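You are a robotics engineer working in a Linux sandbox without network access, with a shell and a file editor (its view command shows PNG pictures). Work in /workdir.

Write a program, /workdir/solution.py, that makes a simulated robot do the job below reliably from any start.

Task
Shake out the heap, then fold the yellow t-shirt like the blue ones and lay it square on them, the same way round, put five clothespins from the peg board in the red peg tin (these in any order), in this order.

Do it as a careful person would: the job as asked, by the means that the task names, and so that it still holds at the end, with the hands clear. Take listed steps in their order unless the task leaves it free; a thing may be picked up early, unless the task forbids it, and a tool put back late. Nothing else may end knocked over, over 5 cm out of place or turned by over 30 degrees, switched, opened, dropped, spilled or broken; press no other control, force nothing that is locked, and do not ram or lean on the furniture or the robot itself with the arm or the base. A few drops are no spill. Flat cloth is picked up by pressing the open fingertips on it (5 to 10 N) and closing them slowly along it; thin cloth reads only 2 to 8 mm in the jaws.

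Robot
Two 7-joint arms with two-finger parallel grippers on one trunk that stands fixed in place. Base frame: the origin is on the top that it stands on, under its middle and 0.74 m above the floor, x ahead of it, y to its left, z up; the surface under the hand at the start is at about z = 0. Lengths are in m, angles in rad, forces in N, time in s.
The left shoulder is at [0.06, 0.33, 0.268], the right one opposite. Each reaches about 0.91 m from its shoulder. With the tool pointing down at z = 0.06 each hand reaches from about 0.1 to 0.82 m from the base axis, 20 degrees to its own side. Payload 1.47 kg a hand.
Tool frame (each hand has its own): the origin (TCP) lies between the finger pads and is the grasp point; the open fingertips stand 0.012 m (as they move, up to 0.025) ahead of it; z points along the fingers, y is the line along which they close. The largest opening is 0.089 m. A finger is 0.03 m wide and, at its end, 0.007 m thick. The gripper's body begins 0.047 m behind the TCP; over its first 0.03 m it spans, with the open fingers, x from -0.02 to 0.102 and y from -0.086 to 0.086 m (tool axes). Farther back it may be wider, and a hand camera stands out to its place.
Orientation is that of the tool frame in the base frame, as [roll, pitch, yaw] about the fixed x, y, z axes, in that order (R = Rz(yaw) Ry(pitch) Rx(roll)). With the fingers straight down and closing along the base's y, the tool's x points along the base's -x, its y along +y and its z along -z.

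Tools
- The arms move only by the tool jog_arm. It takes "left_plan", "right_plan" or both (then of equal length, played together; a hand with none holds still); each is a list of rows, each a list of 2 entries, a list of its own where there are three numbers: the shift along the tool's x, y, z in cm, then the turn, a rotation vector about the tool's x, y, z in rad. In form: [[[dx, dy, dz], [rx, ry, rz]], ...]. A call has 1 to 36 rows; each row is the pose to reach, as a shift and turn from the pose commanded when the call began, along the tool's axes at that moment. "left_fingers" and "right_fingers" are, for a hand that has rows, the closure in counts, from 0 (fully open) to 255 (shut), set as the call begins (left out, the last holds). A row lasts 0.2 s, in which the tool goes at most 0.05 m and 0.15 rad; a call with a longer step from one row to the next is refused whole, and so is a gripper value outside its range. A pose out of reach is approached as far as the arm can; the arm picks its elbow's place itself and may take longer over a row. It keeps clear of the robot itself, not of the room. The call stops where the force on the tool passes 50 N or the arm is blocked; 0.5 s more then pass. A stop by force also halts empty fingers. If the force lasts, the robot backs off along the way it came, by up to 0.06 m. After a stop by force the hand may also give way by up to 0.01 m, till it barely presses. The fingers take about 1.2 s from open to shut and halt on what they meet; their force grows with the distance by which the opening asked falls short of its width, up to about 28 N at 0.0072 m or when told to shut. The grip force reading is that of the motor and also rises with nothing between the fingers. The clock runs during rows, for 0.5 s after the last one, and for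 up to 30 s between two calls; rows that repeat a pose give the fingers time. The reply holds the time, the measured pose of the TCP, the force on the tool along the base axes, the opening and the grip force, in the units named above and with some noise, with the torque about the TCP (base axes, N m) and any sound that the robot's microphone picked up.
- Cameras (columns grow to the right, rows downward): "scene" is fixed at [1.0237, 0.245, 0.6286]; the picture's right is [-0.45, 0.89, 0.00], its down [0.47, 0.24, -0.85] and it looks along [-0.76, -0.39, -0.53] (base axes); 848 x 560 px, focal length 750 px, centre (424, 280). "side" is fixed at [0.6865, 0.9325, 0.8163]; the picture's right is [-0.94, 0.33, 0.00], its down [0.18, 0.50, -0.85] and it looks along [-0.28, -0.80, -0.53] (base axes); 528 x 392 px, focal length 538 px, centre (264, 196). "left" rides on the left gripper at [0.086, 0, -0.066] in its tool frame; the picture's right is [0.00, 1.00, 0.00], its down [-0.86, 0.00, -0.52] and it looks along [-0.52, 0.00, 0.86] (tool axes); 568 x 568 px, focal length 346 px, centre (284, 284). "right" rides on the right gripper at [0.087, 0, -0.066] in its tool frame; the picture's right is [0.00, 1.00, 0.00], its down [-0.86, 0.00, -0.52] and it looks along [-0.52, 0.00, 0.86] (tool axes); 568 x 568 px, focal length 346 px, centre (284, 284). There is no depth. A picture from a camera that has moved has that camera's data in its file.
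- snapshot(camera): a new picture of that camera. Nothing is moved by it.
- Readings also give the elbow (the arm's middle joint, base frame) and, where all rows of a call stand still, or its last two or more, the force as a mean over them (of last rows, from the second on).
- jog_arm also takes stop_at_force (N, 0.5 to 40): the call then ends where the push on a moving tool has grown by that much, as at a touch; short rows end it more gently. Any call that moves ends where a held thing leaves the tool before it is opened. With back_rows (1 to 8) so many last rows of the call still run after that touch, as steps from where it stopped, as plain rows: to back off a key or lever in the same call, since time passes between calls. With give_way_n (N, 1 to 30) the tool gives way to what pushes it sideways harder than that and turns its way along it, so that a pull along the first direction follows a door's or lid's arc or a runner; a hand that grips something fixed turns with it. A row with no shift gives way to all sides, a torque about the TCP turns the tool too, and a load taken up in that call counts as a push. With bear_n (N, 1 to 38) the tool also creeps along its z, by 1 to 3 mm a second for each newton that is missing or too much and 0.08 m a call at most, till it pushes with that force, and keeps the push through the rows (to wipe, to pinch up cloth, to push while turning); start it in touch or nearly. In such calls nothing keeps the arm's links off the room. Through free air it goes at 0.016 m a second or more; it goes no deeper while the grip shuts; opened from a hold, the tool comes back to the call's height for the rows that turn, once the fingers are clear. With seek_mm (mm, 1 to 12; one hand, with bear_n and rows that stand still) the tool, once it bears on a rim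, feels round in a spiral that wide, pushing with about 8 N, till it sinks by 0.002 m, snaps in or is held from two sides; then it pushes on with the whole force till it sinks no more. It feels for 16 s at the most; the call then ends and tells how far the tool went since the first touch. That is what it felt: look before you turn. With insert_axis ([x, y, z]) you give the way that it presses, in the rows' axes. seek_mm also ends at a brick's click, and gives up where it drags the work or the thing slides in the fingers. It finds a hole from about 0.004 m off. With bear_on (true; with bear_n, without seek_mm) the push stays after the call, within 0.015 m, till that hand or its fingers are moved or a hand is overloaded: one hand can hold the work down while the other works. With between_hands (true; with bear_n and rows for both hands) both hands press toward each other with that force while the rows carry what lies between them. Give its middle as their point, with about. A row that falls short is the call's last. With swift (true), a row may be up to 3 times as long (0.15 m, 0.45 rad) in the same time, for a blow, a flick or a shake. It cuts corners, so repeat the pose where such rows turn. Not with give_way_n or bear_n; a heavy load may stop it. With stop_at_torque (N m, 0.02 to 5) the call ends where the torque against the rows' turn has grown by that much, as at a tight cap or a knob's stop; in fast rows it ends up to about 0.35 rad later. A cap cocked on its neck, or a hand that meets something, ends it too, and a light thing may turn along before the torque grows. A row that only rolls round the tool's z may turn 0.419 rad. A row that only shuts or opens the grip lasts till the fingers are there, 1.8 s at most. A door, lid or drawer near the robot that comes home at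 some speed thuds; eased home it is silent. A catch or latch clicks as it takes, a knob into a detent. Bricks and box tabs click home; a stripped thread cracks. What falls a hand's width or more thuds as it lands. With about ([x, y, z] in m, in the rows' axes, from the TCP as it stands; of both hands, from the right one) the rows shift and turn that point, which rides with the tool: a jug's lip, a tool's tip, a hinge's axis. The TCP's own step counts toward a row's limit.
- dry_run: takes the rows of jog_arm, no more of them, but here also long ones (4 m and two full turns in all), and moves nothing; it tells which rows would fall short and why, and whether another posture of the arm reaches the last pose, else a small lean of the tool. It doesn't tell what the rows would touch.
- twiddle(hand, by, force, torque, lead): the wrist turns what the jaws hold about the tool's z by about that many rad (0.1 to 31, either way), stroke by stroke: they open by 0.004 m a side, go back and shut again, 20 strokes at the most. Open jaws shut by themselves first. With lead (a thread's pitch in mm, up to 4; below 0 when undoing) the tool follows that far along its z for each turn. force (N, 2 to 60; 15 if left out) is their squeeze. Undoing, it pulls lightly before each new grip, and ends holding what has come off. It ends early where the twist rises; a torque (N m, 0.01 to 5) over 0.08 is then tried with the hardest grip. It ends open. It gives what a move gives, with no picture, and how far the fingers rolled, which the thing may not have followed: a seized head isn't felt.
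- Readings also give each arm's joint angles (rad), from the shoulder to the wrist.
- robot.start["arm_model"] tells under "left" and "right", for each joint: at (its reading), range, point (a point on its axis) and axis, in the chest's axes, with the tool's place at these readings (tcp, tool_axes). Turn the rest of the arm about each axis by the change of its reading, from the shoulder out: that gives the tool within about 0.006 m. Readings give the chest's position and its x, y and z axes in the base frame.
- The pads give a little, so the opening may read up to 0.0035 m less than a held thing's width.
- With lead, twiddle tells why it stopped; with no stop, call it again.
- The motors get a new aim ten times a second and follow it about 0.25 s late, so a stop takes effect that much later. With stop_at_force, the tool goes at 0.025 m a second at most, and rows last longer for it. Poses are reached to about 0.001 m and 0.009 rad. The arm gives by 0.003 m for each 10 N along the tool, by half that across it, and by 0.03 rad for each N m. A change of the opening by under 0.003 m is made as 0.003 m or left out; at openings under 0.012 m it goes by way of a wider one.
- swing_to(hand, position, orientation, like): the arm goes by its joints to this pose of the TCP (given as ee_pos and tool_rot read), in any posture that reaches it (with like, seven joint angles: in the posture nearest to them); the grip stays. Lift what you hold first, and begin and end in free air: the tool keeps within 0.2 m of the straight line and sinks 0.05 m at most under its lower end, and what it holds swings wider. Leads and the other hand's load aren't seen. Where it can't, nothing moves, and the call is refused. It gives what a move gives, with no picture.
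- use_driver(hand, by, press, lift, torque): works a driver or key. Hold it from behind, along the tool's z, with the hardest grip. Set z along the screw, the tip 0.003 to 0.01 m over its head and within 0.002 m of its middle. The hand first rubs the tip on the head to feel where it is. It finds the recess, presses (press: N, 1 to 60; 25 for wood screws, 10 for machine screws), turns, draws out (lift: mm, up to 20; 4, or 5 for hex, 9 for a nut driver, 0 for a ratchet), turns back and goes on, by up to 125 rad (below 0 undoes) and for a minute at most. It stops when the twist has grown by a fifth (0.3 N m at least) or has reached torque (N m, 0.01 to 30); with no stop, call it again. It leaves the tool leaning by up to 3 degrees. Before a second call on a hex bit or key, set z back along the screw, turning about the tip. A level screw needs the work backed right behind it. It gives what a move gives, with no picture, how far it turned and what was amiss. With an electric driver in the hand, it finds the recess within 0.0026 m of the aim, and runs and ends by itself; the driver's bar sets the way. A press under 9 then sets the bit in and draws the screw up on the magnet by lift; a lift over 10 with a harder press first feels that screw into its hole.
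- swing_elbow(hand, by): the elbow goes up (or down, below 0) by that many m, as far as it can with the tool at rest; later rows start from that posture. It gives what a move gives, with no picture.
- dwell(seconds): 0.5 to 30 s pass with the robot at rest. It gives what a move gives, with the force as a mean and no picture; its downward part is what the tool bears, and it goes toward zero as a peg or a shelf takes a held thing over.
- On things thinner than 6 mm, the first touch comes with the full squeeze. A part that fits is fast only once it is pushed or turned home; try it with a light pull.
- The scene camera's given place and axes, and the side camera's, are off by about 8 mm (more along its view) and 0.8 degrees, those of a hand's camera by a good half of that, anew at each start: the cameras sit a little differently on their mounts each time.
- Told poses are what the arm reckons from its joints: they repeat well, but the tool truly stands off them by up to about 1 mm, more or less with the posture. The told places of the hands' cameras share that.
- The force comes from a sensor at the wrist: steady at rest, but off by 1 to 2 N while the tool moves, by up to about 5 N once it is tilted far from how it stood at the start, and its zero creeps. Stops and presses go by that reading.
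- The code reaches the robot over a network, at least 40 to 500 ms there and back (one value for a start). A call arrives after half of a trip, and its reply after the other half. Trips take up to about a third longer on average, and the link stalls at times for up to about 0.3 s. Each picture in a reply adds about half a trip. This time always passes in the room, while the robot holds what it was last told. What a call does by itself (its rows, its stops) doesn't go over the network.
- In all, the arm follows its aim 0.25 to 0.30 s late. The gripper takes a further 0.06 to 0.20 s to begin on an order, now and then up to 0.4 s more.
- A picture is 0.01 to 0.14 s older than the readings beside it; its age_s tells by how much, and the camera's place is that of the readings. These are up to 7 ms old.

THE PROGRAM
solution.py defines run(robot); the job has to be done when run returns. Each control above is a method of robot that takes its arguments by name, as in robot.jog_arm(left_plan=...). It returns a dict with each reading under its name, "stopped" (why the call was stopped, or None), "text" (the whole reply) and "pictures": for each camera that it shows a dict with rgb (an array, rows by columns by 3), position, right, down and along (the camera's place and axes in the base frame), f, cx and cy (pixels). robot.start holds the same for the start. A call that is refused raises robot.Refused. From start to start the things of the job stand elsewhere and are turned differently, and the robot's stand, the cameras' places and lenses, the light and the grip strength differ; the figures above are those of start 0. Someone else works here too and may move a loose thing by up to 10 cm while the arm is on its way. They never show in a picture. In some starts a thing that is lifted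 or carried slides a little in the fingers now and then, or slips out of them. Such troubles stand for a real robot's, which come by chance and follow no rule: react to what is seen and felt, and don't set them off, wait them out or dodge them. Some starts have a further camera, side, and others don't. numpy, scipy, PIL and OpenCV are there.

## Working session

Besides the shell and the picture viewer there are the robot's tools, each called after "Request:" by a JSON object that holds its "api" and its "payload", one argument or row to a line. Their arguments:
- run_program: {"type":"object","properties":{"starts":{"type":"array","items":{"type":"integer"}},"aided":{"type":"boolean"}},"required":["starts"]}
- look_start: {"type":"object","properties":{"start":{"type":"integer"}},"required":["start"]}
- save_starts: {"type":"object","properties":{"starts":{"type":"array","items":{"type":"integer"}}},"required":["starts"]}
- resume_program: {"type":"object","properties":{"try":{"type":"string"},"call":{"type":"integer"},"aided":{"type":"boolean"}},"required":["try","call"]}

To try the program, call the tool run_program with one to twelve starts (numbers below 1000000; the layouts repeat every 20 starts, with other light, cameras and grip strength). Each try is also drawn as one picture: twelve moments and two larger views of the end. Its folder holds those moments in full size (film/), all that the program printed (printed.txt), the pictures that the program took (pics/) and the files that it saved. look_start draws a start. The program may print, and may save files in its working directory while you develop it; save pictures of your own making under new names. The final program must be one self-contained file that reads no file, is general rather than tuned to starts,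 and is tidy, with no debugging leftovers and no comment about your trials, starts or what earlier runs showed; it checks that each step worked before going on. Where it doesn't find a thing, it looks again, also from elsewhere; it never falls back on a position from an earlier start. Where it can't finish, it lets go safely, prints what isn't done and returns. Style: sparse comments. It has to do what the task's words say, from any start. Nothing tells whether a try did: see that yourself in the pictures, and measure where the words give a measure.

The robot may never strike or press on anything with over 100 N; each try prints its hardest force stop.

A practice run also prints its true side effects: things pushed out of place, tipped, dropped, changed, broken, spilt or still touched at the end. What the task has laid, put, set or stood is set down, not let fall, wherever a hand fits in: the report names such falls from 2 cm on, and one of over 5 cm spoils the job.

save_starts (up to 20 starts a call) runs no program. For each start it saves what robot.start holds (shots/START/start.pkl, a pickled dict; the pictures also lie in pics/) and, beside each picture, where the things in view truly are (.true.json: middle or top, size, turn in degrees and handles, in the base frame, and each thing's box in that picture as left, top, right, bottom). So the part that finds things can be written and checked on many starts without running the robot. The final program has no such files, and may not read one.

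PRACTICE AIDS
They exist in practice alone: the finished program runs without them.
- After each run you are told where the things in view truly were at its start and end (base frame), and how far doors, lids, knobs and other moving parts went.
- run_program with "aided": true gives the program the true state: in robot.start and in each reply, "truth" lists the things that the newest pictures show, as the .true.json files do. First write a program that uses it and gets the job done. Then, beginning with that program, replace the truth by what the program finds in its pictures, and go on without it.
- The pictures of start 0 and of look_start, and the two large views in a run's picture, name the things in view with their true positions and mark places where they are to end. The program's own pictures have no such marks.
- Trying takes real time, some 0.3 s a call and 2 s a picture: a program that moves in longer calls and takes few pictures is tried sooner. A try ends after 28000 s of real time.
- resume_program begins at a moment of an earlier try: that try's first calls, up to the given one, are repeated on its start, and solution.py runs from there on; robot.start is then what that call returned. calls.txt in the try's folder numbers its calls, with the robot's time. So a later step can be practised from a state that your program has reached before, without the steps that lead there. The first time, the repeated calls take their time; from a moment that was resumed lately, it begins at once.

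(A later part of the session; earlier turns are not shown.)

View /workdir/tmp/a.png

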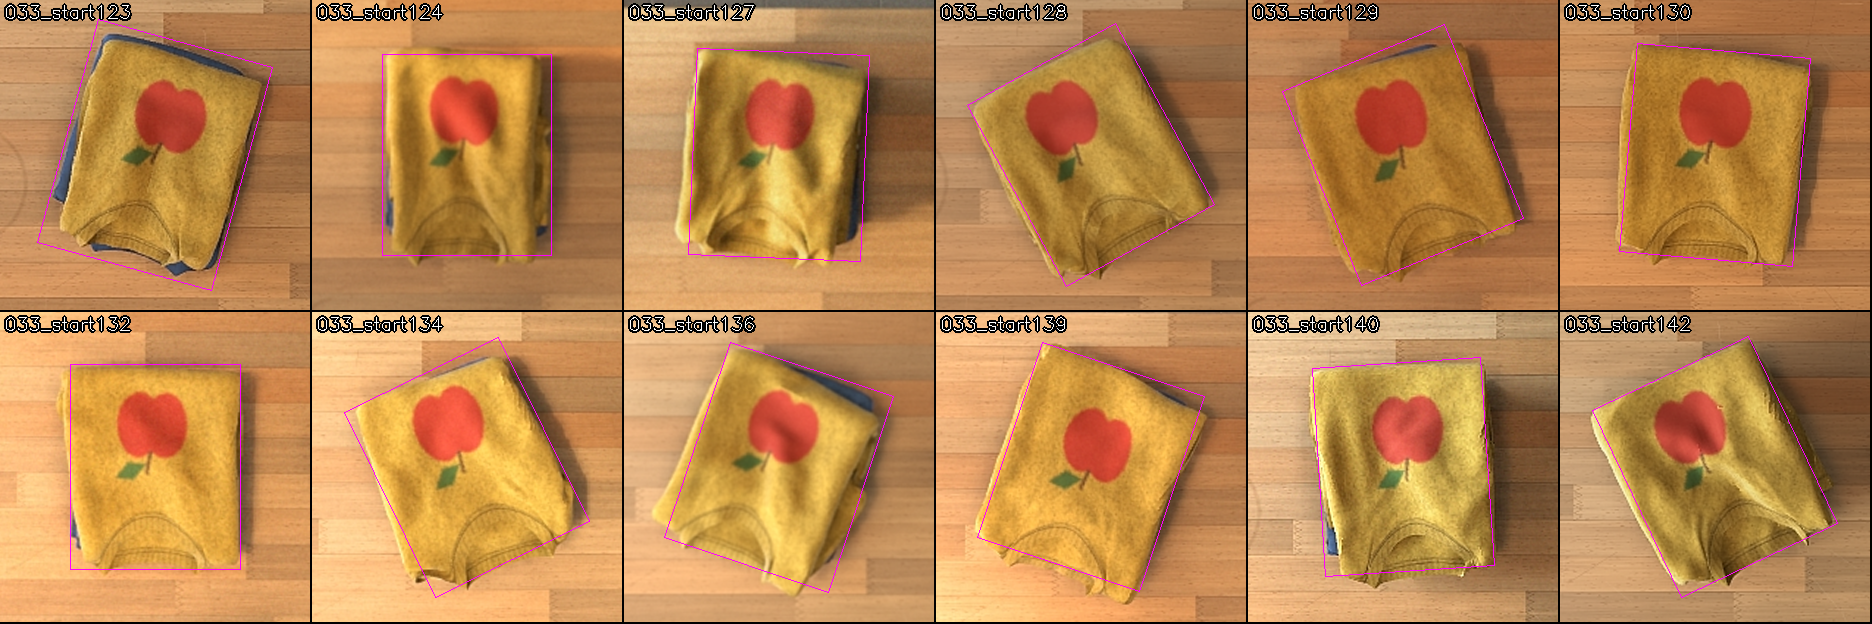

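```bash
cd /workdir/dev; sh() { awk "/^\[$2\]/,/^\[$3\]/" ../runs/033_start$1/log.txt | cut -c1-235; echo; }; sh 123 85 91; sh 142 235 241; sh 142 360 365; grep "^pile" ../runs/033_start123/log.txt
```

```text
[85] snapshot real=1018 t=None camera=left
flatfit 0.425
STATE crosswise flat False score 0.74 area 0.06 hem (([0.256, 0.282]), ([0.558, 0.242])) corners [None, None, None, None] len 0.375 up False 
pinch [('left', ([0.539, 0.239]), (-0.13), 0, (0.1)), ('right', ([0.273, 0.274]), (-0.13), 0, (-0.03))]
[86] jog_arm real=1022 t=156.9 swift=True left_plan=10 left_fingers=125 right_plan=10 right_fingers=125
      l p=[0.5406, 0.2406, 0.0818] o=0.0461 F=[-0.5, 0.0, 0.2] q=[-0.084, 0.283, 0.276, 2.154, -0.119, 0.717, 0.141] ez=0.535
      r p=[0.2731, 0.2741, 0.0808] o=0.0454 F=[0.5, 0.2, 0.1] q=[0.956, 0.771, 0.382, 1.41, -0.311, 1.016, 1.534] ez=0.4439
[87] jog_arm real=1026 t=157.9 left_plan=2 right_plan=2
      l p=[0.5419, 0.2413, 0.0327] o=0.0461 F=[-0.9, -0.2, 0.4] q=[-0.063, 0.394, 0.244, 2.166, -0.171, 0.595, 0.176] ez=0.5189
      r p=[0.2733, 0.2735, 0.0305] o=0.0454 F=[0.2, 0.1, 0.7] q=[0.97, 0.848, 0.354, 1.426, -0.332, 0.927, 1.548] ez=0.4249
[88] jog_arm real=1033 t=159.1 bear_n=7.15 left_plan=3 right_plan=3
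      l p=[0.5416, 0.241, 0.0252] o=0.0461 F=[-1.2, 0.2, 4.7] q=[-0.061, 0.41, 0.241, 2.168, -0.176, 0.576, 0.178] ez=0.5161
      r p=[0.2737, 0.2749, 0.0259] o=0.0461 F=[-0.3, -1.1, 6.8] q=[0.974, 0.86, 0.351, 1.419, -0.335, 0.922, 1.548] ez=0.4221
[89] jog_arm real=1045 t=160.5 bear_n=7.15 left_plan=4 left_fingers=255 right_plan=4 right_fingers=255
      l p=[0.54, 0.2185, 0.0266] o=0.0038 F=[-1.5, 0.8, 7.5] q=[-0.014, 0.415, 0.243, 2.155, -0.188, 0.586, 0.237] ez=0.5149
      r p=[0.2717, 0.2534, 0.0275] o=0.0038 F=[0.5, 0.4, 7.0] q=[0.944, 0.784, 0.354, 1.555, -0.335, 0.855, 1.555] ez=0.4411
[90] jog_arm real=1096 t=162.7 swift=True left_plan=13 right_plan=13 STOP:stopped in row 9 (right hand): the force on the tool passed its limit at 50 N (the readings are from after the stop); the commanded pose is now the measured one
      l p=[0.5219, 0.286, 0.3807] o=0.0032 F=[-1.1, 0.2, 5.8] q=[-0.11, -0.049, 0.197, 1.662, 0.012, 1.511, 0.791] ez=0.563
      r p=[0.3386, 0.1185, 0.3723] o=0.0035 F=[0.5, -0.3, -1.1] q=[0.579, 0.216, 0.522, 1.391, -0.117, 1.559, 0.403] ez=0.544
      stops so far: 1, the hardest at 50 N | stopped in row 9 (right hand): the force on the tool passed its limit at 50 N (the readings are from after the stop); the commanded pose is now the measured one
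MISHAP stopped in row 9 (right hand): the force on the tool passed its limit at 50 N (the readings are from after the stop); the commanded pose is now the measured one
[91] jog_arm real=1113 t=164.7 left_plan=6 right_plan=6

[235] snapshot real=2971 t=None camera=left
flatfit 0.839
STATE hem flat True score 0.84 area 0.126 hem (([0.206, 0.116]), ([0.298, 0.41 ])) corners [None, None, ([0.298, 0.41 ]), ([0.206, 0.116])] len 0.488 up False 
ready hem 0.308 length 0.438 width 0.308 reach 0.687
pinch [('left', ([0.298, 0.391]), (-1.87), 0, (0.15)), ('right', ([0.217, 0.132]), (1.27), 0, (-0.1))]
[236] jog_arm real=2976 t=436.4 swift=True left_plan=9 left_fingers=125 right_plan=9 right_fingers=125
      l p=[0.2982, 0.3929, 0.0828] o=0.0452 F=[0.4, 0.0, -0.2] q=[0.182, -0.557, -0.592, 2.941, -0.316, 0.766, -1.962] ez=0.54
      r p=[0.2178, 0.1309, 0.0812] o=0.0452 F=[0.3, 0.3, 0.9] q=[1.138, 0.271, 0.106, 2.159, -0.045, 0.714, 0.005] ez=0.5359
[237] jog_arm real=2980 t=437.4 left_plan=2 right_plan=2
      l p=[0.2996, 0.3953, 0.0346] o=0.0452 F=[0.1, -0.4, -0.4] q=[0.356, -0.3, -0.817, 2.925, -0.131, 0.564, -2.183] ez=0.559
      r p=[0.2178, 0.1306, 0.0312] o=0.0452 F=[0.1, 0.0, 0.7] q=[1.138, 0.38, 0.101, 2.178, -0.07, 0.585, 0.023] ez=0.5211
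[238] jog_arm real=2991 t=438.7 bear_n=7.356462526380251 left_plan=3 right_plan=3
      l p=[0.3003, 0.3939, 0.0274] o=0.0452 F=[0.2, -0.5, 4.6] q=[0.391, -0.262, -0.838, 2.929, -0.093, 0.522, -2.21] ez=0.5599
      r p=[0.2186, 0.1321, 0.0253] o=0.0456 F=[0.1, -1.2, 6.8] q=[1.143, 0.396, 0.098, 2.176, -0.079, 0.567, 0.035] ez=0.518
[239] jog_arm real=3001 t=439.9 bear_n=7.356462526380251 left_plan=3 right_plan=3
      l p=[0.3013, 0.3936, 0.0268] o=0.0456 F=[0.8, -1.7, 6.8] q=[0.4, -0.257, -0.843, 2.93, -0.082, 0.513, -2.217] ez=0.56
      r p=[0.2187, 0.1321, 0.0253] o=0.0456 F=[0.2, -1.4, 6.8] q=[1.145, 0.396, 0.096, 2.176, -0.08, 0.569, 0.035] ez=0.518
[240] jog_arm real=3011 t=441.2 bear_n=7.356462526380251 left_plan=4 left_fingers=255 right_plan=4 right_fingers=255 STOP:stopped in row 4 (left hand): the force on the tool passed its limit at 50 N (the readings are from after the sto
      l p=[0.3162, 0.3894, 0.0288] o=0.012 F=[-0.2, -0.4, 4.1] q=[0.468, -0.209, -0.846, 2.88, -0.016, 0.529, -2.217] ez=0.5619
      r p=[0.2345, 0.1279, 0.027] o=0.02 F=[0.8, -0.8, 3.7] q=[1.112, 0.393, 0.096, 2.178, -0.077, 0.559, -0.005] ez=0.5189
      stops so far: 1, the hardest at 50 N | stopped in row 4 (left hand): the force on the tool passed its limit at 50 N (the readings are from after the stop); the commanded pose is now the measured one
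MISHAP stopped in row 4 (left hand): the force on the tool passed its limit at 50 N (the readings are from after the stop); the commanded pose is now the measured one
[241] jog_arm real=3026 t=443.1 left_plan=1 left_fingers=168 right_plan=1 right_fingers=168

[360] snapshot real=4381 t=None camera=left
flatfit 0.594
STATE ends flat False score 0.91 area 0.086 hem (([ 0.226, -0.022]), ([0.454, 0.058])) corners [([0.498, 0.388]), None, ([0.448, 0.052]), ([ 0.226, -0.022])] len 0.492 up False 
pinch [('left', ([0.435, 0.057]), (-2.8), 0, (0.01)), ('right', ([ 0.241, -0.011]), (0.34), 0, (-0.06))]
[361] jog_arm real=4387 t=667.7 swift=True left_plan=11 left_fingers=125 right_plan=11 right_fingers=125
      l p=[0.4339, 0.0592, 0.0816] o=0.0456 F=[-8.5, 12.3, 5.5] q=[0.206, 0.209, 0.417, 2.271, -0.108, 0.668, -2.152] ez=0.5451
      r p=[0.2423, -0.0175, 0.0767] o=0.0456 F=[8.9, -12.0, -5.2] q=[1.035, -0.07, -0.009, 2.616, 0.079, 0.607, 0.689] ez=0.5639
      stops so far: 1, the hardest at 50 N
[362] jog_arm real=4392 t=668.9 left_plan=2 right_plan=2
      l p=[0.434, 0.0625, 0.0319] o=0.0456 F=[-13.5, 22.4, 11.9] q=[0.213, 0.332, 0.389, 2.293, -0.201, 0.536, -2.08] ez=0.5289
      r p=[0.2445, -0.0188, 0.0276] o=0.0456 F=[13.2, -21.6, -8.3] q=[1.005, 0.084, 0.024, 2.639, 0.054, 0.426, 0.679] ez=0.5561
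      stops so far: 1, the hardest at 50 N
[363] jog_arm real=4403 t=670.1 bear_n=7.5695076338108205 left_plan=3 right_plan=3
      l p=[0.4352, 0.0644, 0.0317] o=0.0456 F=[-9.8, 23.5, 6.4] q=[0.213, 0.33, 0.386, 2.297, -0.204, 0.532, -2.079] ez=0.5289
      r p=[0.2465, -0.0152, 0.0243] o=0.048 F=[9.3, -24.5, 13.2] q=[0.995, 0.096, 0.037, 2.644, 0.031, 0.38, 0.709] ez=0.555
      stops so far: 1, the hardest at 50 N
[364] jog_arm real=4414 t=671.3 bear_n=7.5695076338108205 left_plan=4 left_fingers=255 right_plan=4 right_fingers=255 STOP:stopped in row 4 (right hand): the force on the tool passed its limit at 50 N (the readings are from after the s
      l p=[0.4288, 0.0755, 0.032] o=0.0024 F=[0.0, 0.4, 0.6] q=[0.176, 0.3, 0.403, 2.344, -0.173, 0.506, -2.135] ez=0.5341
      r p=[0.241, -0.0019, 0.028] o=0.0028 F=[1.3, 0.3, 5.3] q=[1.0, 0.103, 0.059, 2.618, 0.059, 0.398, 0.733] ez=0.5541
      stops so far: 2, the hardest at 50 N | stopped in row 4 (right hand): the force on the tool passed its limit at 50 N (the readings are from after the stop) (hand on the other arm); the commanded pose is now the measured one
MISHAP stopped in row 4 (right hand): the force on the tool passed its limit at 50 N (the readings are from after the stop) (hand on the other arm); the commanded pose is now the measured one
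[365] jog_arm real=4436 t=673.7 left_plan=1 left_fingers=168 right_plan=1 right_fingers=168

pile [0.531 0.544] -14.6 0.189 0.228
pile [0.531 0.544] -14.6 0.189 0.227
pile [0.531 0.544] -14.6 0.19 0.227
pile [0.531 0.544] -14.6 0.189 0.227
pile [0.531 0.544] -14.6 0.189 0.227
pile [0.556 0.555] -15.4 0.2 0.255
pile [0.557 0.555] -15.5 0.199 0.253
```

```bash
cd /workdir/dev; sh() { awk "/^\[$2\]/,/^\[$3\]/" ../runs/033_start$1/log.txt | cut -c1-235; echo; }; sh 140 152 171 | grep -v "^      l p.*XXX" | head -70; sh 140 184 186;  sh 140 316 325 | tail -14
```

```text
[152] jog_arm real=1723 t=262.6 swift=True left_plan=6 left_fingers=0 right_plan=6 right_fingers=0
      l p=[0.3112, 0.1798, 0.4999] o=0.0889 F=[0.1, -0.7, 0.0] q=[0.827, -0.824, 0.019, 2.086, -0.384, 1.503, 0.803] ez=0.5059
      r p=[0.44, -0.3001, 0.3005] o=0.0889 F=[-0.4, 0.3, 0.0] q=[-0.007, -0.33, 0.073, 2.166, 0.023, 1.307, -0.045] ez=0.5619
[153] snapshot real=1724 t=None camera=left
side 1 True 0.094 0.371
strip [((-0.085), (0.092)), ((-0.083), (0.087)), ((-0.079), (0.082)), ((-0.075), (0.087)), ((-0.079), (0.084)), ((-0.076), (0.086)), ((-0.075), (0.087)), ((-0.077), (0.089)), ((-0.081), (0.094))] 
half 0.074 collar 0.332 hem -0.091 shoulders [(0.325), (0.313)]
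[154] jog_arm real=1727 t=265.0 swift=True left_plan=6 right_plan=6
      l p=[0.5857, 0.366, 0.2049] o=0.0889 F=[0.0, -0.5, 0.1] q=[0.487, 0.251, -0.611, 1.845, 0.164, 1.096, 1.239] ez=0.5408
      r p=[0.472, 0.0382, 0.2054] o=0.0889 F=[-0.5, 0.1, -0.3] q=[0.272, 0.328, 0.527, 1.735, -0.185, 1.122, 2.871] ez=0.5311
pinch [('left', ([0.604, 0.255]), (1.42), 0, (0.22)), ('right', ([0.55 , 0.119]), (-2.02), 0, (0.28))]
[155] jog_arm real=1730 t=267.6 swift=True left_plan=5 left_fingers=125 right_plan=5 right_fingers=125
      l p=[0.6044, 0.26, 0.0884] o=0.0454 F=[0.1, -0.6, -0.1] q=[0.443, 0.483, -0.431, 1.861, 0.506, 0.918, 1.154] ez=0.505
      r p=[0.5468, 0.1154, 0.0895] o=0.0461 F=[-0.1, 0.2, -0.2] q=[0.379, 0.712, 0.431, 1.562, -0.286, 0.747, 2.897] ez=0.4591
[156] jog_arm real=1737 t=270.2 stop_at_force=5 left_plan=10 right_plan=10
      l p=[0.6038, 0.259, 0.0383] o=0.0454 F=[0.1, -0.5, 0.2] q=[0.438, 0.579, -0.412, 1.874, 0.59, 0.829, 1.087] ez=0.4871
      r p=[0.5476, 0.115, 0.0383] o=0.0461 F=[-0.3, 0.3, -0.3] q=[0.428, 0.791, 0.361, 1.573, -0.276, 0.646, 2.887] ez=0.439
[157] jog_arm real=1747 t=271.5 bear_n=6.781905254265368 left_plan=3 right_plan=3
      l p=[0.6041, 0.2577, 0.0304] o=0.0454 F=[-0.2, -0.5, 1.2] q=[0.435, 0.597, -0.403, 1.873, 0.6, 0.815, 1.082] ez=0.483
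      r p=[0.5479, 0.1174, 0.0301] o=0.0461 F=[-0.3, -0.1, 0.8] q=[0.436, 0.812, 0.354, 1.56, -0.279, 0.637, 2.889] ez=0.4342
[158] jog_arm real=1759 t=272.7 bear_n=6.781905254265368 left_plan=3 right_plan=3
      l p=[0.6045, 0.2575, 0.0293] o=0.0457 F=[-0.8, -0.1, 6.7] q=[0.436, 0.602, -0.403, 1.869, 0.599, 0.813, 1.084] ez=0.482
      r p=[0.5493, 0.1182, 0.0292] o=0.0464 F=[-1.3, -1.2, 5.8] q=[0.436, 0.819, 0.354, 1.552, -0.276, 0.637, 2.883] ez=0.4319
[159] jog_arm real=1784 t=274.7 bear_n=6.781905254265368 left_plan=4 left_fingers=255 right_plan=4 right_fingers=255
      l p=[0.5844, 0.2603, 0.0305] o=0.0036 F=[0.9, -0.4, 7.3] q=[0.449, 0.543, -0.405, 1.963, 0.604, 0.775, 1.063] ez=0.494
      r p=[0.5305, 0.1291, 0.0309] o=0.0065 F=[0.3, -1.0, 8.5] q=[0.469, 0.787, 0.344, 1.604, -0.281, 0.6, 2.927] ez=0.4399
[160] jog_arm real=1832 t=279.1 left_plan=19 right_plan=19
      l p=[0.1774, 0.3842, 0.0528] o=0.0036 F=[0.5, -1.6, 0.1] q=[0.241, -0.445, -0.878, 2.934, -0.286, 1.105, 0.874] ez=0.5471
      r p=[0.1358, 0.2256, 0.0487] o=0.0032 F=[0.4, 1.1, 0.2] q=[1.105, 0.482, 0.319, 2.046, -0.152, 0.463, 2.904] ez=0.5049
[161] jog_arm real=1844 t=280.3 left_plan=1 left_fingers=168 right_plan=1 right_fingers=168
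      l p=[0.1772, 0.3843, 0.0525] o=0.0302 F=[-0.1, -0.3, 0.2] q=[0.243, -0.442, -0.88, 2.934, -0.286, 1.105, 0.873] ez=0.5471
      r p=[0.1351, 0.2251, 0.0481] o=0.0302 F=[-0.2, 0.1, -0.2] q=[1.105, 0.482, 0.319, 2.049, -0.152, 0.461, 2.904] ez=0.5049
[162] jog_arm real=1864 t=282.4 left_plan=4 right_plan=4
      l p=[0.159, 0.396, 0.0905] o=0.0302 F=[-0.1, -0.3, -0.3] q=[0.344, -0.871, -1.073, 2.896, -0.553, 1.463, 1.115] ez=0.4759
      r p=[0.0995, 0.2263, 0.0858] o=0.0302 F=[-0.5, 0.0, 0.0] q=[1.274, 0.379, 0.218, 2.056, -0.035, 0.532, 2.897] ez=0.5209
[163] jog_arm real=1879 t=284.1 swift=True left_plan=4 right_plan=4 STOP:stopped in row 1 (left hand): the arm was blocked (arm near the other arm); the commanded pose is now the measured one
      l p=[0.1591, 0.3961, 0.0904] o=0.0302 F=[-0.2, -0.3, -0.1] q=[0.358, -0.878, -1.086, 2.89, -0.56, 1.468, 1.124] ez=0.4742
      r p=[0.0995, 0.228, 0.0871] o=0.0302 F=[-0.3, 0.6, 0.6] q=[1.274, 0.379, 0.218, 2.053, -0.035, 0.532, 2.896] ez=0.521
      stops so far: 1 | stopped in row 1 (left hand): the arm was blocked (arm near the other arm); the commanded pose is now the measured one
MISHAP stopped in row 1 (left hand): the arm was blocked (arm near the other arm); the commanded pose is now the measured one
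[164] jog_arm real=1898 t=286.3 left_plan=2 right_plan=2
      l p=[0.159, 0.3956, 0.1605] o=0.0302 F=[-0.1, -0.3, 0.0] q=[0.831, -1.801, -1.124, 2.698, -0.653, 2.19, 1.855] ez=0.223
      r p=[0.0993, 0.2268, 0.159] o=0.0302 F=[-0.3, 0.1, -0.1] q=[1.257, 0.251, 0.239, 1.997, 0.002, 0.717, 2.88] ez=0.539
      stops so far: 1
[165] swing_to real=1951 t=290.3 hand=right
      r p=[0.4399, -0.3001, 0.2997] o=0.0302 F=[-0.2, 0.2, -0.1] q=[0.086, -0.332, -0.005, 2.169, -0.002, 1.304, -0.023] ez=0.5619
      stops so far: 1
[166] swing_to real=1980 t=292.5 hand=left
      l p=[0.3104, 0.1794, 0.499] o=0.0302 F=[-0.1, -0.5, 0.2] q=[0.721, -0.829, 0.066, 2.093, -0.325, 1.48, 0.735] ez=0.5049
      stops so far: 1
[167] jog_arm real=2003 t=294.5 swift=True left_plan=3 left_fingers=0 right_plan=3 right_fingers=0
      l p=[0.311, 0.1804, 0.499] o=0.0889 F=[0.1, -0.7, 0.3] q=[0.719, -0.838, 0.063, 2.101, -0.323, 1.468, 0.738] ez=0.503
      r p=[0.44, -0.3001, 0.3007] o=0.0889 F=[-0.3, 0.2, 0.1] q=[0.086, -0.332, -0.005, 2.168, -0.002, 1.306, -0.021] ez=0.5619
      stops so far: 1
[168] snapshot real=2007 t=None camera=left
[169] jog_arm real=2024 t=296.2 swift=True left_plan=3 left_fingers=0 right_plan=3 right_fingers=0
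      l p=[0.2608, 0.2897, 0.4978] o=0.0889 F=[0.0, -0.7, 0.0] q=[0.719, -1.148, -0.037, 2.194, -0.372, 1.644, 0.585] ez=0.436
      r p=[0.4401, -0.2996, 0.3003] o=0.0889 F=[-0.3, 0.2, 0.0] q=[0.086, -0.332, -0.005, 2.168, -0.002, 1.306, -0.014] ez=0.5619
      stops so far: 1
[170] snapshot real=2026 t=None camera=left
redo stopped in row 1 (left hand): the arm was blocked (arm near the other arm); the commanded pose is now the measured one
[171] jog_arm real=2038 t=297.2 left_plan=1 right_plan=1

[184] jog_arm real=2275 t=319.7 left_plan=4
      l p=[0.1424, 0.1302, 0.0856] o=0.0263 F=[0.0, -0.7, 0.2] q=[0.597, -0.517, 0.609, 2.868, 0.365, 1.0, 2.934] ez=0.5441
      stops so far: 1
[185] jog_arm real=2277 t=321.3 swift=True left_plan=15 left_fingers=0 right_plan=15 right_fingers=0
      l p=[0.1924, 0.1438, 0.2371] o=0.0889 F=[-0.2, -0.5, 0.0] q=[-0.651, -1.819, 0.763, 2.529, 0.831, 2.128, 3.061] ez=0.2331
      r p=[0.4397, -0.2997, 0.3001] o=0.0889 F=[-0.4, 0.2, -0.2] q=[0.084, -0.332, -0.003, 2.169, -0.002, 1.306, -0.012] ez=0.5619
      left hand out of reach, approached as far as the arm can: row 5 (row 5: the arm would meet the robot's body; short by 0.008 m and 0.087 rad) | stops so far: 1
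MISHAP picture a move fell short
[186] swing_to real=2278 t=322.2 hand=right

      l p=[0.1804, 0.3861, 0.0523] o=0.0302 F=[-0.1, -0.2, 0.0] q=[0.323, -0.415, -0.939, 2.906, -0.286, 1.112, 0.757] ez=0.549
      r p=[0.107, 0.2392, 0.0512] o=0.0302 F=[-0.6, 0.1, 0.2] q=[1.175, 0.499, 0.305, 2.007, -0.145, 0.476, 2.909] ez=0.5011
      stops so far: 1
[323] jog_arm real=3730 t=573.3 left_plan=4 right_plan=4
      l p=[0.1525, 0.4075, 0.07] o=0.031 F=[-0.2, -0.4, -0.6] q=[0.309, -0.646, -1.086, 2.89, -0.508, 1.325, 0.846] ez=0.5169
      r p=[0.1072, 0.2396, 0.0616] o=0.0302 F=[-0.3, 0.0, 0.1] q=[1.169, 0.478, 0.312, 2.004, -0.136, 0.499, 2.902] ez=0.5051
      right hand out of reach, approached as far as the arm can: row 3 (row 3: the arm would meet the robot's body; short by 0.01 m and 0.0 rad) | stops so far: 1
[324] jog_arm real=3736 t=574.1 swift=True left_plan=4 right_plan=4
      l p=[0.1525, 0.4082, 0.1303] o=0.031 F=[0.0, -0.1, 0.1] q=[0.291, -0.899, -0.955, 2.813, -0.468, 1.625, 0.953] ez=0.474
      r p=[0.1072, 0.2391, 0.0841] o=0.0302 F=[-0.4, 0.2, 0.2] q=[1.157, 0.431, 0.328, 2.0, -0.115, 0.55, 2.892] ez=0.5128
      right hand out of reach, approached as far as the arm can: row 1 (row 1: the arm would meet the other arm; short by 0.046 m and 0.0 rad) | stops so far: 1
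MISHAP a move fell short
[325] jog_arm real=3742 t=574.9 left_plan=2 right_plan=2
```

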